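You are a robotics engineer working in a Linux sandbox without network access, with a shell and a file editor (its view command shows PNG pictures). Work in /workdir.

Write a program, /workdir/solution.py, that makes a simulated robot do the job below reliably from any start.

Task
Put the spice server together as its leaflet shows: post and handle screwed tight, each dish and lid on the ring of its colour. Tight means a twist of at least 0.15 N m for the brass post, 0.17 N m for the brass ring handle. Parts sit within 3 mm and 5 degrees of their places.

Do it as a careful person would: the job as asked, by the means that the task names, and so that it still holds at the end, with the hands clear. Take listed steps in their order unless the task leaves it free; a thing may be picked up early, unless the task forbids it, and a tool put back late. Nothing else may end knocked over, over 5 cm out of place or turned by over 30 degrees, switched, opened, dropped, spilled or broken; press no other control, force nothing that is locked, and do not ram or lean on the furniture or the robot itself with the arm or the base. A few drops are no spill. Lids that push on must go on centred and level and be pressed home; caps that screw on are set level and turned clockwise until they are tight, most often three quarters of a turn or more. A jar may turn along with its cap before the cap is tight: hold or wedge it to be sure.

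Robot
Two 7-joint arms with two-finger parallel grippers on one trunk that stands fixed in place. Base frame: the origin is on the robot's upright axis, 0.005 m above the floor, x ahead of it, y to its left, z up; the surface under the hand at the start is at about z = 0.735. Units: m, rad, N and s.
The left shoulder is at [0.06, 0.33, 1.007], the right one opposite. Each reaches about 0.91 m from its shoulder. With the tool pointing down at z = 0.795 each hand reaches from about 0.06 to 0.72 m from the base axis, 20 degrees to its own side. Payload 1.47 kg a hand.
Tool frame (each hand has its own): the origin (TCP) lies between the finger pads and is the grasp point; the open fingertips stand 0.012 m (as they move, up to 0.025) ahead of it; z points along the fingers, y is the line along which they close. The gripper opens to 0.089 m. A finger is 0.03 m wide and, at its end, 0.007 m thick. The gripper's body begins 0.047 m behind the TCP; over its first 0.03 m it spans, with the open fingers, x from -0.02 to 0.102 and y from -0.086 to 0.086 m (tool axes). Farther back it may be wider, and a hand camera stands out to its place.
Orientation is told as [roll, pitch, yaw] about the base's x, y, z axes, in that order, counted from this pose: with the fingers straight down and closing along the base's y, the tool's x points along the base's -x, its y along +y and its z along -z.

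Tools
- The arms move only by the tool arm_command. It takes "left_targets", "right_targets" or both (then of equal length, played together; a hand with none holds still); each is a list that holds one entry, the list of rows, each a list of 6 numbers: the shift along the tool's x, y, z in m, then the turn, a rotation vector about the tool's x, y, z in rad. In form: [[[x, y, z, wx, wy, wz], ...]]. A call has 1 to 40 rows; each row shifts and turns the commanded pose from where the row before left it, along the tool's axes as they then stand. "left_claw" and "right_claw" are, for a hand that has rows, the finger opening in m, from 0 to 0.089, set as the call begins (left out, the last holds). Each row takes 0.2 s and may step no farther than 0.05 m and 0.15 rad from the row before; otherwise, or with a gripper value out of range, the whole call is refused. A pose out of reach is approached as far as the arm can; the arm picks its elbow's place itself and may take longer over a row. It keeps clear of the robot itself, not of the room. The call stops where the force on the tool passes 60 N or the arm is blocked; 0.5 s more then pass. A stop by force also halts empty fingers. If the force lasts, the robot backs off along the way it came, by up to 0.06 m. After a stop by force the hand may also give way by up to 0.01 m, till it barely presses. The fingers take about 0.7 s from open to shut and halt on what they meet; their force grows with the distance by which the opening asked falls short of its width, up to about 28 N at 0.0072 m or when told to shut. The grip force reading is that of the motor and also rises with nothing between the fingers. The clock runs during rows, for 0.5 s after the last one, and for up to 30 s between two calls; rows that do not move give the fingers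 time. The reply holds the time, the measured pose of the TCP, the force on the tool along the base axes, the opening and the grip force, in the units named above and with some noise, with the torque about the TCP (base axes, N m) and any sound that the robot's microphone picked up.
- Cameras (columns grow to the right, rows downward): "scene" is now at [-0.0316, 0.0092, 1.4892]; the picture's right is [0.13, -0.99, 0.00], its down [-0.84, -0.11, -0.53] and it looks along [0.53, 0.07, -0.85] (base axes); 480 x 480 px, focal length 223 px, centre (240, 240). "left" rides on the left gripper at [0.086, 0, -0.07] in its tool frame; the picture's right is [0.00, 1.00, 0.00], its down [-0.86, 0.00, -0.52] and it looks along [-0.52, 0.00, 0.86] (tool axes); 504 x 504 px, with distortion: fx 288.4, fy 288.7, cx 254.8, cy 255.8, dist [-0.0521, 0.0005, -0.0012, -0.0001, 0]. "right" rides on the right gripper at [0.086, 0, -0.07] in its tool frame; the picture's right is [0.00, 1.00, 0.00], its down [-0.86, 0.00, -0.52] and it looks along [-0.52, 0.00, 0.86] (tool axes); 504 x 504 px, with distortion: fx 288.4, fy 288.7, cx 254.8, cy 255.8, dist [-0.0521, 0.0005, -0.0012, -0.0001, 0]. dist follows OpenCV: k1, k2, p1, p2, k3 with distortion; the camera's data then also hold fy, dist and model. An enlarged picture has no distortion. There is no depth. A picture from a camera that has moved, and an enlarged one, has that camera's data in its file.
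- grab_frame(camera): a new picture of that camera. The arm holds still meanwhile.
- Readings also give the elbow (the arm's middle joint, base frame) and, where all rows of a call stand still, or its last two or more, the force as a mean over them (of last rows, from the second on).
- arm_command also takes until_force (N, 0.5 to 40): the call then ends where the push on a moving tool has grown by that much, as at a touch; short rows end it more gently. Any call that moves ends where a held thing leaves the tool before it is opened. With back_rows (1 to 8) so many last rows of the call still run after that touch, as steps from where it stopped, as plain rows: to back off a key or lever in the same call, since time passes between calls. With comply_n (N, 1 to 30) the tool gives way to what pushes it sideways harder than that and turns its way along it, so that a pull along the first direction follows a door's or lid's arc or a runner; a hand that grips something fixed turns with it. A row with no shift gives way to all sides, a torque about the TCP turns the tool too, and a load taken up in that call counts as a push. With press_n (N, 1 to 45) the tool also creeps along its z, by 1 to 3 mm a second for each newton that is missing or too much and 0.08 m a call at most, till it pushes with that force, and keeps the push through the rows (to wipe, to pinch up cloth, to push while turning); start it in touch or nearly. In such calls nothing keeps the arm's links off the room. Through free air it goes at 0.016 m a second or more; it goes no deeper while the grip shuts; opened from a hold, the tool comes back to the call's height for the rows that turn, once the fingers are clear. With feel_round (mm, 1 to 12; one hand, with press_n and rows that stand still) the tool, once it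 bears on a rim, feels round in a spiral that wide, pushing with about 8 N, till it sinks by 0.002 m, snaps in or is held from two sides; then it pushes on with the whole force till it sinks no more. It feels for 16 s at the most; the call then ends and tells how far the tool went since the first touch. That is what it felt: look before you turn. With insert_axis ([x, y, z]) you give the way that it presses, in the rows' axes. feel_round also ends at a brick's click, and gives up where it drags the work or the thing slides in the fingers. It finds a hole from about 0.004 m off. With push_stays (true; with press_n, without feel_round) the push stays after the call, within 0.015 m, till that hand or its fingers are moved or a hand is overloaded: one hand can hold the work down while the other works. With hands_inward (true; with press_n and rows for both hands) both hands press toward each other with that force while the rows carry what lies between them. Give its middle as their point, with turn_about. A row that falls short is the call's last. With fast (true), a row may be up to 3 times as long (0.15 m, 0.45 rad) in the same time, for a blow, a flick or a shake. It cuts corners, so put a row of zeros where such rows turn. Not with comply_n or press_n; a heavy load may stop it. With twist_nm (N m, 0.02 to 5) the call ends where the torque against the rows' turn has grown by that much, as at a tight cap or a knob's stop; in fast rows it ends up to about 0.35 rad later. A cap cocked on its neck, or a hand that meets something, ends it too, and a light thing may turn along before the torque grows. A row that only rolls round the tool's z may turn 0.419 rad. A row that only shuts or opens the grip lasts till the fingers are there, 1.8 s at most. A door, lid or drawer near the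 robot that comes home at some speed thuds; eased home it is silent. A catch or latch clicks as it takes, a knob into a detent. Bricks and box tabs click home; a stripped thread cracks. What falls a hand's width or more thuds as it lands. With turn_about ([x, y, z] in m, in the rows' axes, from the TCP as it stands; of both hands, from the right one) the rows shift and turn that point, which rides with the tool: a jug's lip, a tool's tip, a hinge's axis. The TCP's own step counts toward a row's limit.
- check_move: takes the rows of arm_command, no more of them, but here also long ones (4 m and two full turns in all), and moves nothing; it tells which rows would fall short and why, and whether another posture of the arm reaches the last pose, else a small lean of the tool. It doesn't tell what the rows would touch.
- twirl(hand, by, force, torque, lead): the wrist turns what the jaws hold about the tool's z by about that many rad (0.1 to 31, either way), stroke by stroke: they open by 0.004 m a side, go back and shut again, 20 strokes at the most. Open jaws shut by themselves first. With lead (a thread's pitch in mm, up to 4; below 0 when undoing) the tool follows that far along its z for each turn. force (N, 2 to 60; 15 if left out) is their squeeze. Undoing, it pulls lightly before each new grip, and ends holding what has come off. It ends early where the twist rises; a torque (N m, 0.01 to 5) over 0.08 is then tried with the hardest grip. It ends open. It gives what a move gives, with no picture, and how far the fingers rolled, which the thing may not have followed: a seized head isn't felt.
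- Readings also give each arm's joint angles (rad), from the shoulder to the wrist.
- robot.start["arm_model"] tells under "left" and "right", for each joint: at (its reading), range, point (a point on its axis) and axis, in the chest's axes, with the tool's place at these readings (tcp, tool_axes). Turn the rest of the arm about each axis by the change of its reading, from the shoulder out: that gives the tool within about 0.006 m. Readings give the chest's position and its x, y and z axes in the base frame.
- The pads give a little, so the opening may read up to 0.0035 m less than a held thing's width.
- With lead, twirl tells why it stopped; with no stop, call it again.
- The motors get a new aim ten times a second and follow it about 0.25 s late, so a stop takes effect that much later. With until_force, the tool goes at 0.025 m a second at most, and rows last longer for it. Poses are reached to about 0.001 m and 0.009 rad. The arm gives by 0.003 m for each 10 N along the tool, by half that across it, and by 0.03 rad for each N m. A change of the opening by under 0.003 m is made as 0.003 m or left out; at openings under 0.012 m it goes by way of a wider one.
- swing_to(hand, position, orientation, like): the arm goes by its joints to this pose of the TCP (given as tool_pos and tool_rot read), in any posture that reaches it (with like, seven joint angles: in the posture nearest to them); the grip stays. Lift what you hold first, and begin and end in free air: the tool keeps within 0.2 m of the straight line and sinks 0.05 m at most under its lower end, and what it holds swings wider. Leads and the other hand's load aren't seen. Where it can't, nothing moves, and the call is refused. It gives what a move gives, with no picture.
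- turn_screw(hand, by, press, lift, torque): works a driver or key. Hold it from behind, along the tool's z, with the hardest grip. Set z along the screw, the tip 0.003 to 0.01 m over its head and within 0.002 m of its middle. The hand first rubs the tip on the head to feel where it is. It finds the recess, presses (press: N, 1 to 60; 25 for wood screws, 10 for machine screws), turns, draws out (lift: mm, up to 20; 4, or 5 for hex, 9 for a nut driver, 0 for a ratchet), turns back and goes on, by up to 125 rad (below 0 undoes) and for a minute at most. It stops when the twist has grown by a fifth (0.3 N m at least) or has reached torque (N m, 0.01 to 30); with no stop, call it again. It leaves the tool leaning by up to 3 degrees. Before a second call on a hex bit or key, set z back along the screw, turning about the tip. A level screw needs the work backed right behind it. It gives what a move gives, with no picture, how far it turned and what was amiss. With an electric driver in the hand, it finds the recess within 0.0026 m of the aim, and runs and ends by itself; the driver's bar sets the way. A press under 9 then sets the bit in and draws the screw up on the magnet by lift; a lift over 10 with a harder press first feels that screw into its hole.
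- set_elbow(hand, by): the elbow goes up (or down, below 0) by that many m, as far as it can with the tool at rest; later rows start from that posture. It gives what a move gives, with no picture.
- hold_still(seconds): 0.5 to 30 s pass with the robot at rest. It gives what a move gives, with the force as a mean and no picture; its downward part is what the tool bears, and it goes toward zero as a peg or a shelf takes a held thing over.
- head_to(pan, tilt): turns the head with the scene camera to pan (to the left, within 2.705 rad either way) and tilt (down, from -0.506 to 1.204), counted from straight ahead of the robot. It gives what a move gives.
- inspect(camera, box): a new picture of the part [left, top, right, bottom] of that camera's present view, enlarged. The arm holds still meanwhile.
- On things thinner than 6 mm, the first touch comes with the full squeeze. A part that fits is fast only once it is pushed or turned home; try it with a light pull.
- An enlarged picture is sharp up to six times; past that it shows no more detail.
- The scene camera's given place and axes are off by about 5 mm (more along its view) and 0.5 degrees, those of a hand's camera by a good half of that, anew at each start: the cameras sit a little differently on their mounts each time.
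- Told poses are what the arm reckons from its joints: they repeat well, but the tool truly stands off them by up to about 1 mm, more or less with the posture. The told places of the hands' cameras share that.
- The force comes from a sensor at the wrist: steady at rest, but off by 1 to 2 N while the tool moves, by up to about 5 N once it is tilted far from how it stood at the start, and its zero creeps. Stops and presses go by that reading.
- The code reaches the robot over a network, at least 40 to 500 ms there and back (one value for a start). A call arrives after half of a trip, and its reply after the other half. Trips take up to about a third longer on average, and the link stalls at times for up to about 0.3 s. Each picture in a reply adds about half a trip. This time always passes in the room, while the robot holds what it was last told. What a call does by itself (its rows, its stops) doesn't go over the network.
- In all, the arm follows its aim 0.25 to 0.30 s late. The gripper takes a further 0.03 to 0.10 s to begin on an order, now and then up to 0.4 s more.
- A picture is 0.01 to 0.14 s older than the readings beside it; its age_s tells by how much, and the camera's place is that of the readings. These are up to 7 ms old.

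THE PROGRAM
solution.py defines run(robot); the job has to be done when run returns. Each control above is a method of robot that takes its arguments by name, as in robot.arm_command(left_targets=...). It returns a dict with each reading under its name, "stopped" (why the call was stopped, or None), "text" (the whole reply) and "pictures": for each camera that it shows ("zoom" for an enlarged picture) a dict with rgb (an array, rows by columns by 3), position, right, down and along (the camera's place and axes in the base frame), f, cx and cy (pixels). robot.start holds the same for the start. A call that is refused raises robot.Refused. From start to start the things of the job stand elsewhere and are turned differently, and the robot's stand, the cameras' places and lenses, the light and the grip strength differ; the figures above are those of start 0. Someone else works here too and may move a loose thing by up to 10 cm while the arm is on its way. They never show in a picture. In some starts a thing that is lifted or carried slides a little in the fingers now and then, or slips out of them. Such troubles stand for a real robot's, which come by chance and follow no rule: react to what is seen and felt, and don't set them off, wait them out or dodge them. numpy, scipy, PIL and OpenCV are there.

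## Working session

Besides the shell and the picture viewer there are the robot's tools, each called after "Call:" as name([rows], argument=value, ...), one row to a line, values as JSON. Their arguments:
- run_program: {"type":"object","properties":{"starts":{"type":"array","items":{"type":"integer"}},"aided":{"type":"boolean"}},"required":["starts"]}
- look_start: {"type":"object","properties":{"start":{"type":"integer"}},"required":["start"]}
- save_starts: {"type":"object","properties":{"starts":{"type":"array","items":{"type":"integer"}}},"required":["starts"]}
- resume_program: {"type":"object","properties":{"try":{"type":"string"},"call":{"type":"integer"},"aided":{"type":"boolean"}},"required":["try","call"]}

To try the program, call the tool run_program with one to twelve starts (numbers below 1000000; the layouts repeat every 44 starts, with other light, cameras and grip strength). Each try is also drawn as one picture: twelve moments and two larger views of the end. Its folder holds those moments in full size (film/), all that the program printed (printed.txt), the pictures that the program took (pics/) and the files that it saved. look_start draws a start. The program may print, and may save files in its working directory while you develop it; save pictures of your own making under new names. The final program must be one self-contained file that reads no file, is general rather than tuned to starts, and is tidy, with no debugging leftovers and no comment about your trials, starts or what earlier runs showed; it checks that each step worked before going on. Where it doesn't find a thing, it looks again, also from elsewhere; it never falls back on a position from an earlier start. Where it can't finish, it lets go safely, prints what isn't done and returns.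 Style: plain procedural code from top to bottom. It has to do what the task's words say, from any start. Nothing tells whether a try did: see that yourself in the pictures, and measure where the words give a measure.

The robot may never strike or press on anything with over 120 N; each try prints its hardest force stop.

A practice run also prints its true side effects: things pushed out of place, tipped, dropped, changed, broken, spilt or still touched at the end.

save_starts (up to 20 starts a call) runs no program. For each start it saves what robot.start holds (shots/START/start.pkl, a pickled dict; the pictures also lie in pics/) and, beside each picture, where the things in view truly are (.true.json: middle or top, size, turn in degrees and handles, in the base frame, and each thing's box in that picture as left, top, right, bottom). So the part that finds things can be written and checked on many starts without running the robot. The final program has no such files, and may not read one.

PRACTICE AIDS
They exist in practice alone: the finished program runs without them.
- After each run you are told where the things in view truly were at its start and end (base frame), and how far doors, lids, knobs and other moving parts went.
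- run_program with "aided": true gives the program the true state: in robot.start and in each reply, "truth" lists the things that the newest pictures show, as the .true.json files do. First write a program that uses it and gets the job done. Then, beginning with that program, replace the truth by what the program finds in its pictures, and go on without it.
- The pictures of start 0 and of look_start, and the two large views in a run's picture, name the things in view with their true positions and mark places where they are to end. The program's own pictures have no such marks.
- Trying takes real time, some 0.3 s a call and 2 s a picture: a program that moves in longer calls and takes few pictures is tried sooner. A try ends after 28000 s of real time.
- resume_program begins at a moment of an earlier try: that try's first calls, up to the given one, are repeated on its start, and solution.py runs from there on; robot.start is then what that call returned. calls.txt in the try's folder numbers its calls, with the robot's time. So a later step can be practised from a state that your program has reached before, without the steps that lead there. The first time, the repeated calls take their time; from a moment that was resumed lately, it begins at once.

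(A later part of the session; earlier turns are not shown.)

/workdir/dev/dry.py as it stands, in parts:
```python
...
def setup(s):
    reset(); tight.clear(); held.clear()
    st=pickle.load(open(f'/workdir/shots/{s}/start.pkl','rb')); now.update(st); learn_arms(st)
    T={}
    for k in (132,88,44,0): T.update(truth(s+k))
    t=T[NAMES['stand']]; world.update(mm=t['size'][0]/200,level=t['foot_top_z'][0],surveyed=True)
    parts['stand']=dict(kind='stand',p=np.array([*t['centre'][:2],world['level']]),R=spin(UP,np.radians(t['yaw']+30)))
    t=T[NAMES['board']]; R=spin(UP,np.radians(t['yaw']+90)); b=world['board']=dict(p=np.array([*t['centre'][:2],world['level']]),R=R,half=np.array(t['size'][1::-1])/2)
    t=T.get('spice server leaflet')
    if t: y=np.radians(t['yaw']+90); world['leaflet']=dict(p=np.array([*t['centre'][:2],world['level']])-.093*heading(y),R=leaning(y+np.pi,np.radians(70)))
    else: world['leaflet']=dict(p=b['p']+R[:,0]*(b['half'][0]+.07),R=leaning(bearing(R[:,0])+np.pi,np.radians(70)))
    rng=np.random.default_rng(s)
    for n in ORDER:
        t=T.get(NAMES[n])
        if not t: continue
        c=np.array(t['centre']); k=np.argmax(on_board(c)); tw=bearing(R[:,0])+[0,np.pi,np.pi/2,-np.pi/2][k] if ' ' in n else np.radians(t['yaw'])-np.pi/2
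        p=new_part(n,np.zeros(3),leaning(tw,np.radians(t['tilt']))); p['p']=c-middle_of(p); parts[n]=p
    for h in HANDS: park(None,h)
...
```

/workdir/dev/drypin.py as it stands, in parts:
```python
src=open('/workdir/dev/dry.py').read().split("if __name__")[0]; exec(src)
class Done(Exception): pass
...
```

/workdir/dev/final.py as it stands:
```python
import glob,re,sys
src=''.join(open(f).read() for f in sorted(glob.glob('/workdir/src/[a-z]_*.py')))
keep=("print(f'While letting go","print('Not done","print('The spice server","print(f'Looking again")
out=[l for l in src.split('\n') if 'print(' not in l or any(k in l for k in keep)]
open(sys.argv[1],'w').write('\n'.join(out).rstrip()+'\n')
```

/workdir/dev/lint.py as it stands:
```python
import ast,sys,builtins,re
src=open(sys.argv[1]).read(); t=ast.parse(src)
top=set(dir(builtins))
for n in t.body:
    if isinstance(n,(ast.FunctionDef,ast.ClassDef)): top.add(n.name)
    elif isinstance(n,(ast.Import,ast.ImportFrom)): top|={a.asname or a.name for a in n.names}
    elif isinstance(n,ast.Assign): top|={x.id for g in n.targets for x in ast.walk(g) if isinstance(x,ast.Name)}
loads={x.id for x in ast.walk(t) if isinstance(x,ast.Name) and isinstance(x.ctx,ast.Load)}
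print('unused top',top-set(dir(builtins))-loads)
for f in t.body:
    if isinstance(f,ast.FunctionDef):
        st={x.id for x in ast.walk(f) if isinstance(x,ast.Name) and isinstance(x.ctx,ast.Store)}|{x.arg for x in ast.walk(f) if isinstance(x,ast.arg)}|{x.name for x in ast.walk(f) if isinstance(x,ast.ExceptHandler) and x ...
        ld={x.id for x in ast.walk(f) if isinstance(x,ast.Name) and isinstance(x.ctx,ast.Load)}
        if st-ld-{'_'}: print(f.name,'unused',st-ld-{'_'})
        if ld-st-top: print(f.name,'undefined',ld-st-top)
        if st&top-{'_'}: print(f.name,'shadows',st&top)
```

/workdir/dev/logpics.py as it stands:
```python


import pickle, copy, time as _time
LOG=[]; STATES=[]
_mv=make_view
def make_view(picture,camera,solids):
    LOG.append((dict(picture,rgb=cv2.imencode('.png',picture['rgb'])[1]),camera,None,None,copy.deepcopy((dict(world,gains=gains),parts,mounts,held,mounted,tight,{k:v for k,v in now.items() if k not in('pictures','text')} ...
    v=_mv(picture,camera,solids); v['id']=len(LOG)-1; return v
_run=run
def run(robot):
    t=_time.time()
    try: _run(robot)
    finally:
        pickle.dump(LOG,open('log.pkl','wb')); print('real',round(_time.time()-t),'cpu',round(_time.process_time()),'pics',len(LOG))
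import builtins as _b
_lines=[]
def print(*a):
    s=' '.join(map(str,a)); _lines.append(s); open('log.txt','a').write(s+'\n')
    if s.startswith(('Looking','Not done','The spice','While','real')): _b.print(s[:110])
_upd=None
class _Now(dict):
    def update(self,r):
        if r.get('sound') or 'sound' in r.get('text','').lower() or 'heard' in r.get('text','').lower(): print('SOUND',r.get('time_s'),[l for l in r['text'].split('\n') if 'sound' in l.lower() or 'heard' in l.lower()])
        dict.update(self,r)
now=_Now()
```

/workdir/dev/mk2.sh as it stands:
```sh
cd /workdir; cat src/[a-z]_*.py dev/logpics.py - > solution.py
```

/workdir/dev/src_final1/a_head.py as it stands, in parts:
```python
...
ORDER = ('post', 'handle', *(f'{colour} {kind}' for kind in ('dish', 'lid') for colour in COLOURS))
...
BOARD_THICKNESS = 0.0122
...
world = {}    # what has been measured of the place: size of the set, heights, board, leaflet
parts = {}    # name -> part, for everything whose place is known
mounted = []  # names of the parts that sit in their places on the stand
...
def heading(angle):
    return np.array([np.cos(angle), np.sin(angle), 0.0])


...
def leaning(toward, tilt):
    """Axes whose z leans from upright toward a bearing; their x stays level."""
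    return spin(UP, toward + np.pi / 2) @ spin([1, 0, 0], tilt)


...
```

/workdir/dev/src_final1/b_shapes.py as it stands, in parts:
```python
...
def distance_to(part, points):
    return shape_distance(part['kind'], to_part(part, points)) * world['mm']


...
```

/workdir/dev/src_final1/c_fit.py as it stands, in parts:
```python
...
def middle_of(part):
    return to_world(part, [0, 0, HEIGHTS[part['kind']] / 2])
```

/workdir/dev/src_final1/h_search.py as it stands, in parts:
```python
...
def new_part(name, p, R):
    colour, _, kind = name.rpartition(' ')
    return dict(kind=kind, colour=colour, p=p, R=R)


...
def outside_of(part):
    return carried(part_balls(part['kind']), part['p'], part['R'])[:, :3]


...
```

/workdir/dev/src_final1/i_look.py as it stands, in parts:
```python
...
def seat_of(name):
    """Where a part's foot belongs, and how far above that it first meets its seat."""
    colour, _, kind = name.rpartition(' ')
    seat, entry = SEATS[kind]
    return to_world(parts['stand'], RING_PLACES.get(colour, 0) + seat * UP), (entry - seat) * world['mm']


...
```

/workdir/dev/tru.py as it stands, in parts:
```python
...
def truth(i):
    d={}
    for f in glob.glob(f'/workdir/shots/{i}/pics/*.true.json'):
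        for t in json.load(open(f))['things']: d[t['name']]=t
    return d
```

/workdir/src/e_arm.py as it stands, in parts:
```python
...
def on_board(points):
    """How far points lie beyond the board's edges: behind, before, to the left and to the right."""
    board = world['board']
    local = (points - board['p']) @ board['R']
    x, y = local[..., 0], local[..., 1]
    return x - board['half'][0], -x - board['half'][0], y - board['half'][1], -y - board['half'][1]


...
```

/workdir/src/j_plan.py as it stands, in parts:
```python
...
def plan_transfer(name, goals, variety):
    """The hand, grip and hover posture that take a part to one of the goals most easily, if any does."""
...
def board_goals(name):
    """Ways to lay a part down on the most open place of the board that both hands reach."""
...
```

```bash
cd /workdir; python3 - <<'E'
s=open('dev/dry.py').read()
s=s.replace("for k in (132,88,44,0): T.update(truth(s+k))","for k in (132,88,44,0,2024): T.update(truth(s%44+k))\n    T.update(truth(s))")
open('dev/dry.py','w').write(s)
E
export OMP_NUM_THREADS=1 OPENBLAS_NUM_THREADS=1; (python3 dev/dry.py $(seq 2024 2045) > /tmp/d1.txt 2>&1 &); timeout 570 python3 dev/dry.py $(seq 2046 2063) 40 41 42 43 > /tmp/d2.txt 2>&1; cat /tmp/d1.txt /tmp/d2.txt
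```

```text
2024 40 pp:r0.7/-52(14, 28) hh:r6.0/-39(26, 40) yd:r0.4/-13 gd:l0.4/13 bd:l0.4/-13 yl:r0.2/-13 gl:r0.1/0 bl:l0.4/-26
2025 39 pp:r0.9/-52(24, 38) hh:l3.0/78(36, 50) yd:l0.6/-13 gd:l0.6/13 bd:l0.5/0 yl:l0.1/0 gl:r0.1/0 bl:l0.2/13
2026 38 pp:r0.9/-52(13, 27) hh:l2.5/-65(38, 52) yd:l0.5/-13 gd:l0.5/13 bd:l0.5/-13 yl:r0.1/0 gl:l0.1/0 bl:l0.3/13
2027 41 pp:l1.6/78(24, 38) hh:l2.8/-65(36, 50) yd:r1.5/-39 gd:l0.6/13 bd:l1.3/-26 yl:r0.3/-26 gl:r0.1/-13 bl:l2.4/-52
2028 42 pp:l1.4/-52(13, 27) hh:r2.3/-65(39, 53) yd:l0.5/13 gd:l0.4/13 bd:r0.8/-26 yl:r0.1/0 gl:l0.1/13 bl:r0.1/0
2029 38 pp:l0.8/-65(25, 39) hh:l2.4/-65(37, 51) yd:l0.6/13 gd:l0.5/-13 bd:l0.5/13 yl:l0.1/0 gl:r0.1/0 bl:r0.1/-13
2030 38 pp:r0.8/-52(25, 39) hh:r2.6/-65(38, 52) yd:l0.8/-26 gd:l0.5/13 bd:l0.5/-13 yl:r0.1/13 gl:r0.1/-13 bl:l0.1/0
2031 43 pp:r1.2/-65(25, 39) hh:-inf/0None hh:l2.3/-104(24, 38) yd:l0.6/-13 gd:l1.1/0 bd:l0.5/13 yl:l0.0/0 gl:r0.2/13 bl:r0.1/13
2032 41 pp:l1.2/-52(12, 26) hh:r2.6/-65(37, 51) yd:l0.6/-13 gd:l0.7/-13 bd:l0.6/-13 yl:l0.1/0 gl:l0.1/0 bl:r0.1/13
2033 33 pp:l0.9/-65(24, 38) hh:l2.8/65(35, 49) yd:l0.7/-13 gd:l0.7/-13 bd:l1.5/-39 yl:l0.1/13 gl:l0.1/0 bl:r0.0/0
2034 36 pp:l0.8/-52(12, 26) hh:l2.8/-65(36, 50) yd:r0.7/-13 gd:l0.3/13 bd:l0.5/0 yl:r0.1/0 gl:r0.0/0 bl:r0.6/13
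2035 41 pp:l1.0/-65(25, 39) hh:l3.0/78(38, 52) yd:l0.5/13 gd:l2.2/-26 bd:l0.3/-13 yl:l0.1/13 gl:l0.4/-39 bl:r0.2/13
2036 38 pp:l3.8/78(12, 26) hh:r2.6/-65(37, 51) yd:l0.6/0 gd:l0.6/13 bd:l0.5/0 yl:r0.4/-26 gl:l0.1/13 bl:l0.1/13
2037 38 pp:l0.8/-65(26, 40) hh:l2.3/-65(39, 53) yd:l0.5/-13 gd:l0.4/13 bd:l0.8/-26 yl:l0.1/0 gl:l0.3/-26 bl:l0.1/0
2046 38 pp:l0.8/-52(26, 40) hh:l2.3/-65(40, 54) yd:l0.5/-13 gd:l0.5/13 bd:l0.5/-13 yl:l0.1/0 gl:l0.1/0 bl:l0.1/0
2047 41 pp:l1.4/-65(24, 38) hh:l3.0/-78(36, 50) yd:l0.6/-13 gd:l0.6/-13 bd:l0.6/0 yl:l0.1/0 gl:l0.1/0 bl:l0.1/0
2048 42 pp:l1.0/-39(27, 41) hh:l3.2/78(40, 54) yd:l0.5/-13 gd:l0.5/13 bd:l0.4/-13 yl:r0.1/0 gl:l0.1/0 bl:l0.2/13
2049 34 pp:l0.9/-52(12, 26) hh:-inf/0None hh:l3.1/-91(23, 37) yd:l0.4/-13 gd:l0.6/13 bd:l0.5/0 yl:l0.1/0 gl:r0.1/0 bl:l0.5/-26
2050 40 pp:r0.7/-52(24, 38) hh:l3.0/-65(36, 50) yd:l0.6/13 gd:l0.6/0 bd:l0.6/13 yl:r0.2/13 gl:r0.0/0 bl:r0.0/0
2051 39 pp:r0.7/-52(26, 40) hh:l2.8/78(39, 53) yd:l0.5/-13 gd:l2.4/78 bd:l0.5/-13 yl:r0.1/13 gl:r0.1/13 bl:r0.2/-13
2052 38 pp:l1.2/-65(24, 38) hh:l2.4/-65(36, 50) yd:l0.6/0 gd:l0.6/13 bd:l0.7/-13 yl:r0.2/-13 gl:l0.1/0 bl:l0.7/-26
2053 35 pp:l1.4/78(26, 40) hh:r2.1/-52(39, 53) yd:l0.5/13 gd:l0.5/13 bd:l0.8/-26 yl:l0.1/0 gl:l0.1/0 bl:l0.1/0
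2054 36 pp:l1.4/78(25, 39) hh:l2.9/-65(38, 52) yd:l0.5/-13 gd:l0.4/-13 bd:l0.3/13 yl:l0.2/-26 gl:r0.1/13 bl:r0.1/0
2055 43 pp:l0.9/-65(26, 40) hh:l2.8/-65(38, 52) yd:l0.6/-13 gd:l0.4/13 bd:l0.5/13 yl:r0.2/13 gl:r0.1/0 bl:r0.1/0
2056 41 pp:r1.3/-52(24, 38) hh:l3.0/78(36, 50) yd:r0.6/0 gd:l1.0/-13 bd:r0.6/-13 yl:r0.2/-13 gl:r0.1/0 bl:r0.0/0
2057 33 pp:l0.9/-65(25, 39) hh:l3.4/78(38, 52) yd:l0.6/-13 gd:l1.3/-26 bd:l0.5/13 yl:l0.2/-13 gl:l0.1/13 bl:l1.2/-39
2058 41 pp:l1.1/-65(24, 38) hh:r2.6/-52(36, 50) yd:l0.6/-13 gd:l0.6/-13 bd:l0.6/-13 yl:l0.1/13 gl:l0.1/0 bl:l0.1/0
2059 41 pp:l1.4/-65(28, 42) hh:l3.8/78(41, 55) yd:l0.5/-13 gd:l0.5/13 bd:l0.4/-13 yl:l0.1/13 gl:l0.2/-26 bl:l0.1/-13
```

```bash
cd /workdir; pgrep -af dry.py; tail -n +15 /tmp/d1.txt; tail -n +15 /tmp/d2.txt
```

```text
2038 44 pp:-inf/0None pp:l1.0/-91(13, 27) hh:l3.6/-65(39, 53) yd:l0.6/-13 gd:l0.5/-13 bd:l0.5/13 yl:l0.1/0 gl:l0.1/0 bl:r0.1/0
2039 37 pp:r1.5/-65(26, 40) hh:-inf/0None hh:r1.7/-91(24, 38) yd:l0.2/-13 gd:l0.3/-13 bd:l0.5/-13 yl:l0.1/13 gl:l0.1/0 bl:r0.1/13
2040 35 pp:l0.8/-65(27, 41) hh:l4.2/-39(25, 39) yd:l0.4/13 gd:l0.5/13 bd:l0.5/13 yl:r0.7/-39 gl:l0.1/0 bl:r0.1/13
2041 45 pp:l1.9/-52(14, 28) hh:l2.6/-65(41, 55) yd:l0.4/13 gd:l0.4/-13 bd:l0.4/13 yl:l0.3/-26 gl:r0.1/0 bl:l0.0/0
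2042 52 pp:r2.7/78(13, 27) hh:l3.0/78(38, 52) yd:l0.5/13 gd:l0.5/13 bd:-inf/0 bd:l0.0/0 yl:r1.3/-65 gl:l0.1/13 bl:r2.1/-65
2043 38 pp:l1.2/-39(13, 27) hh:l2.7/-78(38, 52) yd:l0.5/13 gd:l0.6/0 bd:r0.5/13 yl:l0.1/0 gl:l0.1/-13 bl:r0.2/13
2044 38 pp:l1.8/78(13, 27) hh:r3.2/-65(40, 54) yd:l0.4/13 gd:l1.1/-13 bd:l4.9/-52 yl:l0.1/0 gl:l0.1/13 bl:r1.2/-52
```

```bash
cd /workdir; cat > dev/monte.py <<'E'
__name__='x'
exec(open('/workdir/dev/dry.py').read())
_p=print
def print(*a): last[:]=a
last=[]
rng=np.random.default_rng(int(sys.argv[1])); t0=time.time(); n=0; costs=[]
while time.time()-t0<float(sys.argv[2]):
    s=int(rng.integers(44)); setup(s)
    name=ORDER[rng.choice(8,p=[.25,.25,.09,.08,.08,.09,.08,.08])]
    if name not in parts: continue
    for m in ORDER[:ORDER.index(name)]: parts[m]=new_part(m,seat_of(m)[0],np.eye(3)); mounted.append(m)
    old=parts.pop(name)
    for _ in range(50):
        c=middle_of(old)+rng.uniform(.03,.1)*heading(rng.uniform(0,7))
        p=new_part(name,np.zeros(3),leaning(rng.uniform(0,7),np.radians({'post':90.7,'handle':104}.get(name,0))))
        p['p']=c-middle_of(p); pts=outside_of(p); low=pts[pts[:,2]<pts[:,2].min()+.013]; o=np.max(on_board(low),0)
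        if o.min()<0<o.max(): continue
        p['p'][2]+=world['level']-BOARD_THICKNESS*(o.max()>0)-pts[:,2].min(); pts=outside_of(p)
        L=world['leaflet']
        if min(distance_to(q,pts).min() for q in parts.values())<float(sys.argv[3]) or ((pts-L['p'])@L['R'])[:,2].min()<.01 or on_board(pts)[1].max()>.05: continue
        break
    else: continue
    parts[name]=p; n+=1
    pl=plan_transfer(name,[(seat_of(name)[0],0,0)],0) or plan_transfer(name,board_goals(name),0)
    if not pl: _p('FAIL',s,name,np.round(c,2),'BFLR'[np.argmax(on_board(c))],round(1e3*np.max(on_board(c))),{k:round(1e3*distance_to(q,pts).min()) for k,q in parts.items() if k!=name and distance_to(q,pts).min()<.04},'leaflet',round(1e3*((pts-L['p'])@L['R'])[:,2].min()),flush=True)
_p('n',n)
E
export OMP_NUM_THREADS=1 OPENBLAS_NUM_THREADS=1; (python3 dev/monte.py 1 540 0.008 > /tmp/m1.txt 2>&1 &); timeout 400 python3 dev/dry.py $(seq 2060 2063) 40 41 42 43 2>&1; tail -1 /tmp/d1.txt; python3 dev/monte.py 2 200 0.008; sleep 20; cat /tmp/m1.txt
```

```text
2060 41 pp:l0.8/-65(25, 39) hh:r3.5/78(37, 51) yd:l0.6/-13 gd:l0.4/0 bd:l0.9/-13 yl:r0.1/0 gl:l0.1/13 bl:r0.4/-26
2061 41 pp:l2.1/-65(25, 39) hh:l2.5/-65(37, 51) yd:l0.6/13 gd:l0.4/0 bd:l2.2/0 yl:r0.1/13 gl:l0.1/13 bl:r1.4/-52
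2062 35 pp:l1.3/-52(12, 26) hh:r2.4/-65(37, 51) yd:l0.9/0 gd:l0.5/13 bd:l0.6/-13 yl:l0.3/-26 gl:l0.1/13 bl:l0.8/-39
2063 34 pp:l3.0/-52(12, 26) hh:l3.0/-78(36, 50) yd:l0.6/-13 gd:l0.6/13 bd:l0.5/0 yl:r0.2/13 gl:l0.1/0 bl:l1.0/-39
40 33 pp:l0.9/-52(27, 41) hh:l3.0/78(40, 54) yd:l1.1/-39 gd:l0.5/13 bd:l0.4/-13 yl:r0.2/13 gl:l0.1/13 bl:l0.7/-26
41 41 pp:r1.0/-65(26, 40) hh:l2.8/-65(38, 52) yd:l1.0/-26 gd:l0.5/-13 bd:l0.5/-13 yl:l0.1/13 gl:l0.1/-13 bl:l0.1/0
42 38 pp:l2.8/-52(13, 27) hh:l2.3/-65(39, 53) yd:l0.5/-13 gd:l0.4/13 bd:l0.2/-13 yl:r0.1/0 gl:l0.1/13 bl:l0.2/13
43 37 pp:l1.1/-52(13, 27) hh:-inf/0None hh:l2.0/-104(24, 38) yd:l2.0/-13 gd:l0.5/-13 bd:l1.4/-39 yl:r0.7/-39 gl:r0.2/13 bl:l0.8/-39
2045 43 pp:r0.9/-52(24, 38) hh:l2.6/-65(36, 50) yd:l0.5/0 gd:l0.6/13 bd:l0.6/-13 yl:r0.1/0 gl:r0.1/0 bl:r0.7/-13
n 47
```

```bash
cd /workdir; sleep 150; cat /tmp/m1.txt; export OMP_NUM_THREADS=1 OPENBLAS_NUM_THREADS=1;  python3 dev/monte.py 3 380 0.001; cat /tmp/m1.txt
```

```text
n 126
n 83
n 126
```

```bash
cd /workdir; python3 dev/final.py solution.py; python3 dev/lint.py solution.py; cp solution.py dev/final_v2.py; rm -rf dev/src_final2; cp -r src dev/src_final2; diff dev/final_v1.py solution.py | grep -c '^[<>]'; grep -n "print(" solution.py; awk 'length>120' solution.py | wc -l
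```

```text
unused top {'run'}
55
1876:            print(f'While letting go: {why}.')
1877:    print('Not done:', ', '.join(undone()) or 'the last check')
1893:                print('The spice server is put together.')
1900:            print(f'Looking again: {why}.')
0
```

Call:
run_program(starts=[3080,3081,3085,3087,3092,3097,3098,3100,3104,3122,3119,3094])

```text
start 3080: the program ran to its end; ended at 982 s after 652 calls; force stops 0; side effects: none; picture: runs/043_start3080/film.png
truly, at the start (base frame, m): round cedar stand middle [0.528, 0.043, 0.765], turned -99.0 degrees; blue salt dish middle [0.509, 0.277, 0.763], turned 26.0 degrees; small blue cone lid middle [0.62, -0.16, 0.775], turned -164.0 degrees; green cumin dish middle [0.597, 0.214, 0.763], turned -57.0 degrees; small green cone lid middle [0.447, -0.18, 0.775], turned 95.0 degrees; yellow paprika dish middle [0.373, 0.148, 0.763], turned 136.0 degrees; small yellow cone lid middle [0.313, -0.145, 0.775], turned 108.0 degrees; brass post middle [0.543, -0.098, 0.761], turned 174.0 degrees; brass ring handle middle [0.661, 0.08, 0.749], turned -99.0 degrees; grey wooden board middle [0.483, 0.049, 0.741], turned -99.0 degrees; spice server leaflet middle [0.815, 0.045, 0.867], turned -98.0 degrees; crank knob middle [0.548, -0.456, 0.751], turned -99.0 degrees; red napkin middle [0.7, -0.302, 0.759], its own corners [[0.76, -0.218, 0.736], [0.682, -0.27, 0.735], [0.669, -0.412, 0.735], [0.759, -0.271, 0.735]], 17% lying open
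truly, at the end (base frame, m): round cedar stand middle [0.529, 0.043, 0.765], turned -103.0 degrees; blue salt dish middle [0.576, 0.094, 0.785], turned 26.0 degrees; small blue cone lid middle [0.576, 0.094, 0.825], turned 62.0 degrees; green cumin dish middle [0.463, 0.058, 0.785], turned -102.0 degrees; small green cone lid middle [0.463, 0.058, 0.825], turned -132.0 degrees; yellow paprika dish middle [0.55, -0.022, 0.785], turned 106.0 degrees; small yellow cone lid middle [0.55, -0.022, 0.825], turned 93.0 degrees; brass post middle [0.529, 0.043, 0.829], turned 96.0 degrees; brass ring handle middle [0.529, 0.043, 0.904], turned -16.0 degrees
Looking again: the green lid is not where it was.
The spice server is put together.

start 3081: the program ran to its end; ended at 1438 s after 788 calls; force stops 0; side effects: none; picture: runs/043_start3081/film.png
truly, at the start (base frame, m): round cedar stand middle [0.535, 0.117, 0.761], turned -97.0 degrees; blue salt dish middle [0.55, 0.354, 0.76], turned -87.0 degrees; small blue cone lid middle [0.556, -0.145, 0.77], turned 20.0 degrees; green cumin dish middle [0.67, 0.344, 0.76], turned 27.0 degrees; small green cone lid middle [0.407, -0.122, 0.77], turned 138.0 degrees; yellow paprika dish middle [0.421, 0.393, 0.76], turned -129.0 degrees; small yellow cone lid middle [0.384, 0.161, 0.77], turned 50.0 degrees; brass post middle [0.408, -0.001, 0.758], turned 50.0 degrees; brass ring handle middle [0.366, 0.291, 0.753], turned 119.0 degrees; grey wooden board middle [0.493, 0.123, 0.739], turned -97.0 degrees
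truly, at the end (base frame, m): round cedar stand middle [0.535, 0.119, 0.761], turned -100.0 degrees; blue salt dish middle [0.574, 0.164, 0.779], turned -42.0 degrees; small blue cone lid middle [0.574, 0.164, 0.814], turned 22.0 degrees; green cumin dish middle [0.476, 0.13, 0.779], turned 43.0 degrees; small green cone lid middle [0.475, 0.13, 0.814], turned 167.0 degrees; yellow paprika dish middle [0.555, 0.062, 0.779], turned -174.0 degrees; small yellow cone lid middle [0.555, 0.062, 0.814], turned 126.0 degrees; brass post middle [0.535, 0.119, 0.817], turned 113.0 degrees; brass ring handle middle [0.535, 0.119, 0.883], turned -136.0 degrees; grey wooden board middle [0.493, 0.123, 0.739], turned -97.0 degrees
Looking again: the post is not where it was.
Looking again: the post is not where it was.
The spice server is put together.

start 3085: the program ran to its end; ended at 1118 s after 614 calls; force stops 0; side effects: none; picture: runs/043_start3085/film.png
truly, at the start (base frame, m): round cedar stand middle [0.581, 0.096, 0.762], turned 0.0 degrees; blue salt dish middle [0.516, 0.345, 0.761], turned -96.0 degrees; small blue cone lid middle [0.656, -0.099, 0.772], turned 10.0 degrees; green cumin dish middle [0.632, 0.299, 0.761], turned 104.0 degrees; small green cone lid middle [0.571, -0.116, 0.772], turned -133.0 degrees; yellow paprika dish middle [0.424, 0.249, 0.761], turned 33.0 degrees; small yellow cone lid middle [0.47, -0.115, 0.772], turned 144.0 degrees; brass post middle [0.514, 0.242, 0.758], turned 130.0 degrees; brass ring handle middle [0.429, 0.105, 0.754], turned -48.0 degrees; grey wooden board middle [0.528, 0.115, 0.739], turned -82.0 degrees
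truly, at the end (base frame, m): round cedar stand middle [0.582, 0.097, 0.762], turned -1.0 degrees; blue salt dish middle [0.529, 0.128, 0.781], turned -37.0 degrees; small blue cone lid middle [0.528, 0.128, 0.817], turned 9.0 degrees; green cumin dish middle [0.581, 0.034, 0.781], turned 44.0 degrees; small green cone lid middle [0.581, 0.034, 0.817], turned -147.0 degrees; yellow paprika dish middle [0.636, 0.128, 0.781], turned 79.0 degrees; small yellow cone lid middle [0.636, 0.127, 0.817], turned -157.0 degrees; brass post middle [0.582, 0.097, 0.821], turned -52.0 degrees; brass ring handle middle [0.582, 0.097, 0.889], turned -127.0 degrees
The spice server is put together.

start 3087: the program ran to its end; ended at 1648 s after 941 calls; force stops 0; side effects: none; picture: runs/043_start3087/film.png
truly, at the start (base frame, m): round cedar stand middle [0.606, 0.078, 0.777], turned 41.0 degrees; blue salt dish middle [0.518, 0.332, 0.776], turned -63.0 degrees; small blue cone lid middle [0.712, -0.145, 0.787], turned 16.0 degrees; green cumin dish middle [0.695, 0.285, 0.771], turned -78.0 degrees; small green cone lid middle [0.556, -0.171, 0.787], turned 14.0 degrees; yellow paprika dish middle [0.384, 0.266, 0.776], turned -20.0 degrees; small yellow cone lid middle [0.449, -0.076, 0.787], turned -155.0 degrees; brass post middle [0.459, -0.151, 0.773], turned -92.0 degrees; brass ring handle middle [0.36, 0.16, 0.762], turned -64.0 degrees; grey wooden board middle [0.544, 0.084, 0.754], turned -78.0 degrees
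truly, at the end (base frame, m): round cedar stand middle [0.603, 0.076, 0.777], turned 38.0 degrees; blue salt dish middle [0.539, 0.066, 0.796], turned 42.0 degrees; small blue cone lid middle [0.539, 0.067, 0.833], turned 50.0 degrees; green cumin dish middle [0.642, 0.026, 0.796], turned -42.0 degrees; small green cone lid middle [0.642, 0.026, 0.833], turned -62.0 degrees; yellow paprika dish middle [0.626, 0.135, 0.796], turned 10.0 degrees; small yellow cone lid middle [0.626, 0.135, 0.833], turned -124.0 degrees; brass post middle [0.603, 0.076, 0.837], turned -18.0 degrees; brass ring handle middle [0.603, 0.076, 0.906], turned -6.0 degrees
Looking again: a move ended early: stopped in row 6 (left hand): the held thing left the tool; the commanded pose is now the measured one.
Looking again: the green dish does not stay over its seat.
Looking again: the green dish is not where it was.
Looking again: the green dish is not where it was.
Looking again: the green dish is not where it was.
Looking again: the green dish is not where it was.
The spice server is put together.

start 3092: the program ran to its end; ended at 1129 s after 638 calls; force stops 0; side effects: none; picture: runs/043_start3092/film.png
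truly, at the start (base frame, m): round cedar stand middle [0.582, 0.102, 0.775], turned -97.0 degrees; blue salt dish middle [0.575, 0.275, 0.774], turned 71.0 degrees; small blue cone lid middle [0.556, -0.115, 0.785], turned -124.0 degrees; green cumin dish middle [0.696, 0.264, 0.774], turned 141.0 degrees; small green cone lid middle [0.409, -0.14, 0.779], turned -145.0 degrees; yellow paprika dish middle [0.454, 0.34, 0.774], turned -177.0 degrees; small yellow cone lid middle [0.708, -0.086, 0.779], turned -12.0 degrees; brass post middle [0.398, 0.266, 0.766], turned -122.0 degrees; brass ring handle middle [0.395, -0.023, 0.767], turned -152.0 degrees; grey wooden board middle [0.537, 0.107, 0.753], turned -97.0 degrees; crank knob middle [0.62, -0.395, 0.763], turned -97.0 degrees; red napkin middle [0.766, -0.236, 0.772], its own corners [[0.824, -0.15, 0.748], [0.747, -0.204, 0.747], [0.74, -0.347, 0.747], [0.825, -0.202, 0.747]], 17% lying open
truly, at the end (base frame, m): round cedar stand middle [0.582, 0.103, 0.775], turned -99.0 degrees; blue salt dish middle [0.62, 0.151, 0.794], turned 71.0 degrees; small blue cone lid middle [0.62, 0.151, 0.829], turned -153.0 degrees; green cumin dish middle [0.52, 0.113, 0.794], turned 126.0 degrees; small green cone lid middle [0.52, 0.113, 0.829], turned -69.0 degrees; yellow paprika dish middle [0.604, 0.046, 0.794], turned 109.0 degrees; small yellow cone lid middle [0.604, 0.046, 0.829], turned 108.0 degrees; brass post middle [0.582, 0.103, 0.833], turned -131.0 degrees; brass ring handle middle [0.582, 0.103, 0.9], turned 116.0 degrees
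The spice server is put together.

start 3097: the program ran to its end; ended at 1064 s after 627 calls; force stops 0; side effects: none; picture: runs/043_start3097/film.png
truly, at the start (base frame, m): round cedar stand middle [0.542, 0.001, 0.76], turned -14.0 degrees; blue salt dish middle [0.493, 0.273, 0.759], turned -134.0 degrees; small blue cone lid middle [0.363, -0.076, 0.771], turned 177.0 degrees; green cumin dish middle [0.62, 0.194, 0.759], turned -50.0 degrees; small green cone lid middle [0.45, -0.219, 0.771], turned 93.0 degrees; yellow paprika dish middle [0.423, 0.181, 0.759], turned -35.0 degrees; small yellow cone lid middle [0.337, -0.198, 0.771], turned -138.0 degrees; brass post middle [0.338, 0.131, 0.757], turned -169.0 degrees; brass ring handle middle [0.503, 0.183, 0.751], turned 44.0 degrees; grey wooden board middle [0.469, 0.023, 0.736], turned -91.0 degrees; crank knob middle [0.602, -0.468, 0.747], turned -91.0 degrees; spice server leaflet middle [0.835, 0.035, 0.863], turned -100.0 degrees; red napkin middle [0.731, -0.295, 0.755], its own corners [[0.78, -0.204, 0.732], [0.709, -0.265, 0.731], [0.716, -0.408, 0.731], [0.786, -0.256, 0.731]], 17% lying open
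truly, at the end (base frame, m): round cedar stand middle [0.543, 0.002, 0.76], turned -17.0 degrees; blue salt dish middle [0.496, 0.052, 0.781], turned 150.0 degrees; small blue cone lid middle [0.496, 0.052, 0.821], turned -153.0 degrees; green cumin dish middle [0.522, -0.064, 0.781], turned -96.0 degrees; small green cone lid middle [0.522, -0.063, 0.821], turned 122.0 degrees; yellow paprika dish middle [0.61, 0.017, 0.781], turned -5.0 degrees; small yellow cone lid middle [0.609, 0.017, 0.821], turned -94.0 degrees; brass post middle [0.543, 0.002, 0.825], turned 73.0 degrees; brass ring handle middle [0.543, 0.002, 0.9], turned -13.0 degrees
The spice server is put together.

start 3098: the program ran to its end; ended at 1220 s after 711 calls; force stops 0; side effects: none; picture: runs/043_start3098/film.png
truly, at the start (base frame, m): round cedar stand middle [0.71, 0.152, 0.759], turned -173.0 degrees; blue salt dish middle [0.618, 0.34, 0.758], turned -15.0 degrees; small blue cone lid middle [0.702, -0.174, 0.757], turned -148.0 degrees; green cumin dish middle [0.504, 0.23, 0.758], turned 33.0 degrees; small green cone lid middle [0.514, -0.05, 0.769], turned -16.0 degrees; yellow paprika dish middle [0.522, 0.35, 0.758], turned 44.0 degrees; small yellow cone lid middle [0.797, -0.045, 0.764], turned 5.0 degrees; brass post middle [0.641, -0.045, 0.756], turned 87.0 degrees; brass ring handle middle [0.486, 0.021, 0.75], turned 73.0 degrees; crank knob middle [0.717, -0.373, 0.746], turned -96.0 degrees; grey wooden board middle [0.625, 0.128, 0.736], turned -96.0 degrees; red napkin middle [0.86, -0.211, 0.755], its own corners [[0.916, -0.124, 0.732], [0.84, -0.18, 0.731], [0.836, -0.323, 0.731], [0.918, -0.177, 0.731]], 17% lying open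; mill drawer middle [0.71, -0.468, 0.748], turned -96.0 degrees; hopper cover middle [0.822, -0.379, 0.74], turned -96.0 degrees; grinding ring middle [0.832, -0.48, 0.739], turned -96.0 degrees
truly, at the end (base frame, m): round cedar stand middle [0.712, 0.153, 0.759], turned -174.0 degrees; blue salt dish middle [0.77, 0.128, 0.778], turned 45.0 degrees; small blue cone lid middle [0.769, 0.128, 0.815], turned -28.0 degrees; green cumin dish middle [0.705, 0.217, 0.778], turned 3.0 degrees; small green cone lid middle [0.704, 0.218, 0.815], turned -1.0 degrees; yellow paprika dish middle [0.66, 0.116, 0.778], turned 29.0 degrees; small yellow cone lid middle [0.66, 0.116, 0.815], turned 93.0 degrees; brass post middle [0.712, 0.153, 0.819], turned 98.0 degrees; brass ring handle middle [0.712, 0.153, 0.889], turned -103.0 degrees
The spice server is put together.

start 3100: the program ran to its end; ended at 1057 s after 668 calls; force stops 0; side effects: none; picture: runs/043_start3100/film.png
truly, at the start (base frame, m): round cedar stand middle [0.695, 0.118, 0.772], turned 175.0 degrees; blue salt dish middle [0.632, 0.337, 0.771], turned -24.0 degrees; small blue cone lid middle [0.758, -0.113, 0.783], turned 136.0 degrees; green cumin dish middle [0.778, 0.344, 0.758], turned -74.0 degrees; small green cone lid middle [0.57, -0.124, 0.783], turned -153.0 degrees; yellow paprika dish middle [0.531, 0.078, 0.771], turned 34.0 degrees; small yellow cone lid middle [0.523, -0.042, 0.783], turned -174.0 degrees; brass post middle [0.703, 0.292, 0.768], turned 24.0 degrees; brass ring handle middle [0.45, 0.063, 0.761], turned -111.0 degrees; grey wooden board middle [0.6, 0.104, 0.748], turned -88.0 degrees; crank knob middle [0.76, -0.355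, 0.759], turned -88.0 degrees; mill drawer middle [0.766, -0.45, 0.76], turned -88.0 degrees
truly, at the end (base frame, m): round cedar stand middle [0.694, 0.119, 0.772], turned 174.0 degrees; blue salt dish middle [0.747, 0.08, 0.792], turned 104.0 degrees; small blue cone lid middle [0.747, 0.08, 0.83], turned 122.0 degrees; green cumin dish middle [0.702, 0.185, 0.792], turned -135.0 degrees; small green cone lid middle [0.701, 0.185, 0.83], turned -166.0 degrees; yellow paprika dish middle [0.634, 0.093, 0.792], turned 34.0 degrees; small yellow cone lid middle [0.634, 0.093, 0.83], turned -160.0 degrees; brass post middle [0.694, 0.119, 0.834], turned -85.0 degrees; brass ring handle middle [0.694, 0.119, 0.907], turned -65.0 degrees
Looking again: a move ended early: stopped in row 6 (left hand): the held thing left the tool; the commanded pose is now the measured one.
The spice server is put together.

start 3104: the program ran to its end; ended at 1042 s after 636 calls; force stops 0; side effects: none; picture: runs/043_start3104/film.png
truly, at the start (base frame, m): round cedar stand middle [0.55, 0.141, 0.772], turned -117.0 degrees; blue salt dish middle [0.475, 0.321, 0.771], turned -87.0 degrees; small blue cone lid middle [0.652, -0.063, 0.783], turned -117.0 degrees; green cumin dish middle [0.62, 0.373, 0.771], turned -92.0 degrees; small green cone lid middle [0.47, -0.068, 0.783], turned -1.0 degrees; yellow paprika dish middle [0.38, 0.344, 0.771], turned 169.0 degrees; small yellow cone lid middle [0.356, -0.145, 0.783], turned -108.0 degrees; brass post middle [0.36, 0.209, 0.769], turned -43.0 degrees; brass ring handle middle [0.413, -0.07, 0.763], turned 98.0 degrees; grey wooden board middle [0.48, 0.118, 0.749], turned -87.0 degrees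; crank knob middle [0.644, -0.364, 0.758], turned -87.0 degrees
truly, at the end (base frame, m): round cedar stand middle [0.551, 0.142, 0.772], turned -119.0 degrees; blue salt dish middle [0.608, 0.176, 0.792], turned -102.0 degrees; small blue cone lid middle [0.608, 0.175, 0.831], turned 168.0 degrees; green cumin dish middle [0.491, 0.174, 0.792], turned -167.0 degrees; small green cone lid middle [0.491, 0.173, 0.831], turned 29.0 degrees; yellow paprika dish middle [0.552, 0.074, 0.792], turned 124.0 degrees; small yellow cone lid middle [0.552, 0.074, 0.831], turned -67.0 degrees; brass post middle [0.551, 0.142, 0.835], turned 81.0 degrees; brass ring handle middle [0.551, 0.142, 0.909], turned 96.0 degrees; grey wooden board middle [0.48, 0.119, 0.749], turned -87.0 degrees
Looking again: the post is not in the fingers as it should be.
The spice server is put together.

start 3122: the program ran to its end; ended at 1102 s after 684 calls; force stops 0; side effects: none; picture: runs/043_start3122/film.png
truly, at the start (base frame, m): round cedar stand middle [0.478, 0.15, 0.76], turned -81.0 degrees; blue salt dish middle [0.445, 0.424, 0.747], turned -79.0 degrees; small blue cone lid middle [0.563, -0.094, 0.765], turned 71.0 degrees; green cumin dish middle [0.546, 0.359, 0.759], turned -5.0 degrees; small green cone lid middle [0.429, -0.025, 0.77], turned -38.0 degrees; yellow paprika dish middle [0.418, 0.323, 0.759], turned 34.0 degrees; small yellow cone lid middle [0.336, -0.087, 0.766], turned 101.0 degrees; brass post middle [0.241, 0.31, 0.749], turned 115.0 degrees; brass ring handle middle [0.312, 0.028, 0.751], turned 136.0 degrees; grey wooden board middle [0.412, 0.163, 0.737], turned -91.0 degrees; spice server leaflet middle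 [0.732, 0.192, 0.863], turned -84.0 degrees; crank knob middle [0.555, -0.331, 0.748], turned -88.0 degrees; red napkin middle [0.677, -0.152, 0.755], its own corners [[0.721, -0.058, 0.732], [0.653, -0.123, 0.731], [0.666, -0.265, 0.731], [0.73, -0.11, 0.731]], 17% lying open; hopper cover middle [0.66, -0.323, 0.74], turned -88.0 degrees; mill drawer middle [0.56, -0.425, 0.747], turned -88.0 degrees
truly, at the end (base frame, m): round cedar stand middle [0.477, 0.15, 0.76], turned -80.0 degrees; blue salt dish middle [0.5, 0.212, 0.78], turned -64.0 degrees; small blue cone lid middle [0.499, 0.211, 0.818], turned -17.0 degrees; green cumin dish middle [0.413, 0.139, 0.78], turned -54.0 degrees; small green cone lid middle [0.413, 0.139, 0.818], turned 23.0 degrees; yellow paprika dish middle [0.519, 0.099, 0.78], turned 34.0 degrees; small yellow cone lid middle [0.519, 0.099, 0.818], turned -111.0 degrees; brass post middle [0.477, 0.15, 0.821], turned 73.0 degrees; brass ring handle middle [0.477, 0.15, 0.893], turned 10.0 degrees; grey wooden board middle [0.413, 0.164, 0.737], turned -91.0 degrees; crank knob middle [0.555, -0.331, 0.748], turned -88.0 degrees
Looking again: a swing ended early: stopped (right hand): the held thing left the tool; the commanded pose is now the measured one.
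Looking again: a move ended early: stopped in row 5 (left hand): the held thing left the tool; the commanded pose is now the measured one.
The spice server is put together.

start 3119: the program ran to its end; ended at 1097 s after 663 calls; force stops 0; side effects: none; picture: runs/043_start3119/film.png
truly, at the start (base frame, m): round cedar stand middle [0.539, 0.128, 0.774], turned -98.0 degrees; blue salt dish middle [0.362, 0.158, 0.773], turned -29.0 degrees; small blue cone lid middle [0.666, -0.05, 0.772], turned -100.0 degrees; green cumin dish middle [0.381, 0.263, 0.773], turned -173.0 degrees; small green cone lid middle [0.474, -0.102, 0.783], turned 157.0 degrees; yellow paprika dish middle [0.641, 0.356, 0.773], turned -11.0 degrees; small yellow cone lid middle [0.596, -0.15, 0.778], turned -167.0 degrees; brass post middle [0.739, 0.06, 0.76], turned 152.0 degrees; brass ring handle middle [0.468, 0.003, 0.766], turned 148.0 degrees; grey wooden board middle [0.497, 0.134, 0.752], turned -98.0 degrees; crank knob middle [0.571, -0.37, 0.764], turned -98.0 degrees; mill drawer middle [0.56, -0.465, 0.765], turned -98.0 degrees; red napkin middle [0.72, -0.214, 0.772], its own corners [[0.778, -0.128, 0.748], [0.701, -0.181, 0.747], [0.691, -0.324, 0.747], [0.778, -0.181, 0.747]], 17% lying open
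truly, at the end (base frame, m): round cedar stand middle [0.536, 0.131, 0.774], turned -98.0 degrees; blue salt dish middle [0.573, 0.178, 0.792], turned -14.0 degrees; small blue cone lid middle [0.572, 0.177, 0.827], turned -145.0 degrees; green cumin dish middle [0.476, 0.14, 0.792], turned 22.0 degrees; small green cone lid middle [0.475, 0.139, 0.827], turned -159.0 degrees; yellow paprika dish middle [0.558, 0.075, 0.792], turned -116.0 degrees; small yellow cone lid middle [0.558, 0.075, 0.827], turned -16.0 degrees; brass post middle [0.536, 0.131, 0.83], turned -109.0 degrees; brass ring handle middle [0.536, 0.131, 0.896], turned -42.0 degrees; grey wooden board middle [0.497, 0.134, 0.752], turned -98.0 degrees; crank knob middle [0.571, -0.37, 0.764], turned -98.0 degrees
The spice server is put together.

start 3094: the program ran to its end; ended at 1003 s after 641 calls; force stops 0; side effects: none; picture: runs/043_start3094/film.png
truly, at the start (base frame, m): round cedar stand middle [0.584, 0.093, 0.779], turned 16.0 degrees; blue salt dish middle [0.464, 0.301, 0.778], turned -78.0 degrees; small blue cone lid middle [0.633, -0.124, 0.789], turned -116.0 degrees; green cumin dish middle [0.584, 0.259, 0.778], turned -141.0 degrees; small green cone lid middle [0.515, -0.13, 0.789], turned -83.0 degrees; yellow paprika dish middle [0.341, 0.249, 0.778], turned -170.0 degrees; small yellow cone lid middle [0.406, -0.041, 0.789], turned -39.0 degrees; brass post middle [0.613, 0.362, 0.762], turned 71.0 degrees; brass ring handle middle [0.396, 0.167, 0.77], turned -140.0 degrees; grey wooden board middle [0.487, 0.063, 0.755], turned -83.0 degrees
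truly, at the end (base frame, m): round cedar stand middle [0.583, 0.093, 0.779], turned 16.0 degrees; blue salt dish middle [0.521, 0.109, 0.798], turned -93.0 degrees; small blue cone lid middle [0.521, 0.108, 0.836], turned -101.0 degrees; green cumin dish middle [0.6, 0.03, 0.798], turned -126.0 degrees; small green cone lid middle [0.6, 0.03, 0.836], turned -68.0 degrees; yellow paprika dish middle [0.628, 0.139, 0.798], turned -140.0 degrees; small yellow cone lid middle [0.628, 0.139, 0.836], turned -26.0 degrees; brass post middle [0.583, 0.093, 0.839], turned -6.0 degrees; brass ring handle middle [0.583, 0.093, 0.91], turned 139.0 degrees
The spice server is put together.
```

```bash
cd /workdir; cat > dev/ends.py <<'E'
import sys,glob
from PIL import Image,ImageDraw
ds=sorted(glob.glob(f'/workdir/runs/{sys.argv[1]}_start*')); S=250
M=Image.new('RGB',(6*S,((len(ds)+5)//6)*S))
for k,d in enumerate(ds):
    f=sorted(glob.glob(d+'/pics/*.png'))[-1]
    im=Image.open(f).convert('RGB').resize((S,S),Image.LANCZOS); ImageDraw.Draw(im).text((4,4),d.split('start')[1],fill=(255,0,0)); M.paste(im,(k%6*S,k//6*S))
M.save('/tmp/m.png')
E
python3 dev/ends.py 043; sh dev/mk2.sh </dev/null
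```

```text
(no output)
```

View /tmp/m.png

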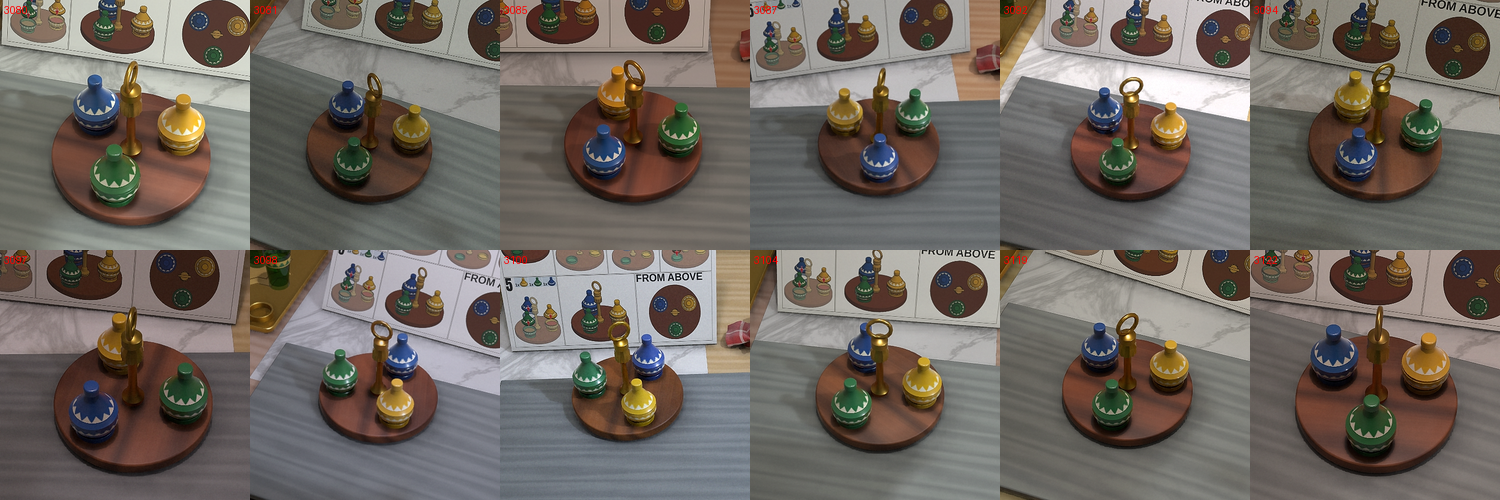

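Call:
run_program(starts=[3087,3081])

```text
start 3087: the program ran to its end; ended at 1505 s after 899 calls; force stops 0; side effects: none; picture: runs/044_start3087/film.png
truly, at the start (base frame, m): round cedar stand middle [0.606, 0.078, 0.777], turned 41.0 degrees; blue salt dish middle [0.518, 0.332, 0.776], turned -63.0 degrees; small blue cone lid middle [0.712, -0.145, 0.787], turned 16.0 degrees; green cumin dish middle [0.695, 0.285, 0.771], turned -78.0 degrees; small green cone lid middle [0.556, -0.171, 0.787], turned 14.0 degrees; yellow paprika dish middle [0.384, 0.266, 0.776], turned -20.0 degrees; small yellow cone lid middle [0.449, -0.076, 0.787], turned -155.0 degrees; brass post middle [0.459, -0.151, 0.773], turned -92.0 degrees; brass ring handle middle [0.36, 0.16, 0.762], turned -64.0 degrees; grey wooden board middle [0.544, 0.084, 0.754], turned -78.0 degrees
truly, at the end (base frame, m): round cedar stand middle [0.604, 0.078, 0.777], turned 41.0 degrees; blue salt dish middle [0.541, 0.067, 0.796], turned 135.0 degrees; small blue cone lid middle [0.54, 0.067, 0.833], turned 50.0 degrees; green cumin dish middle [0.646, 0.029, 0.796], turned 17.0 degrees; small green cone lid middle [0.647, 0.029, 0.833], turned 64.0 degrees; yellow paprika dish middle [0.626, 0.139, 0.796], turned 21.0 degrees; small yellow cone lid middle [0.626, 0.138, 0.833], turned 76.0 degrees; brass post middle [0.604, 0.078, 0.837], turned -15.0 degrees; brass ring handle middle [0.604, 0.078, 0.906], turned -7.0 degrees
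Looking again: the green dish can't be set down from this grip.
Looking again: the green dish can't be set down from this grip.
Looking again: there is no clear way for the arm.
Looking again: a swing ended early: stopped (left hand): the held thing left the tool; the commanded pose is n
Looking again: the green dish is not where it was.
The spice server is put together.
real 1911 cpu 364 pics 353

start 3081: the program ran to its end; ended at 1171 s after 677 calls; force stops 0; side effects: none; picture: runs/044_start3081/film.png
truly, at the start (base frame, m): round cedar stand middle [0.535, 0.117, 0.761], turned -97.0 degrees; blue salt dish middle [0.55, 0.354, 0.76], turned -87.0 degrees; small blue cone lid middle [0.556, -0.145, 0.77], turned 20.0 degrees; green cumin dish middle [0.67, 0.344, 0.76], turned 27.0 degrees; small green cone lid middle [0.407, -0.122, 0.77], turned 138.0 degrees; yellow paprika dish middle [0.421, 0.393, 0.76], turned -129.0 degrees; small yellow cone lid middle [0.384, 0.161, 0.77], turned 50.0 degrees; brass post middle [0.408, -0.001, 0.758], turned 50.0 degrees; brass ring handle middle [0.366, 0.291, 0.753], turned 119.0 degrees; grey wooden board middle [0.493, 0.123, 0.739], turned -97.0 degrees
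truly, at the end (base frame, m): round cedar stand middle [0.534, 0.118, 0.761], turned -100.0 degrees; blue salt dish middle [0.573, 0.164, 0.779], turned -102.0 degrees; small blue cone lid middle [0.573, 0.163, 0.814], turned 21.0 degrees; green cumin dish middle [0.476, 0.129, 0.779], turned -17.0 degrees; small green cone lid middle [0.475, 0.128, 0.814], turned 167.0 degrees; yellow paprika dish middle [0.554, 0.062, 0.779], turned 171.0 degrees; small yellow cone lid middle [0.554, 0.062, 0.814], turned 52.0 degrees; brass post middle [0.534, 0.118, 0.817], turned 113.0 degrees; brass ring handle middle [0.534, 0.118, 0.883], turned 104.0 degrees; grey wooden board middle [0.493, 0.123, 0.739], turned -97.0 degrees
Looking again: the yellow lid is not where it was.
The spice server is put together.
real 1568 cpu 250 pics 250
```

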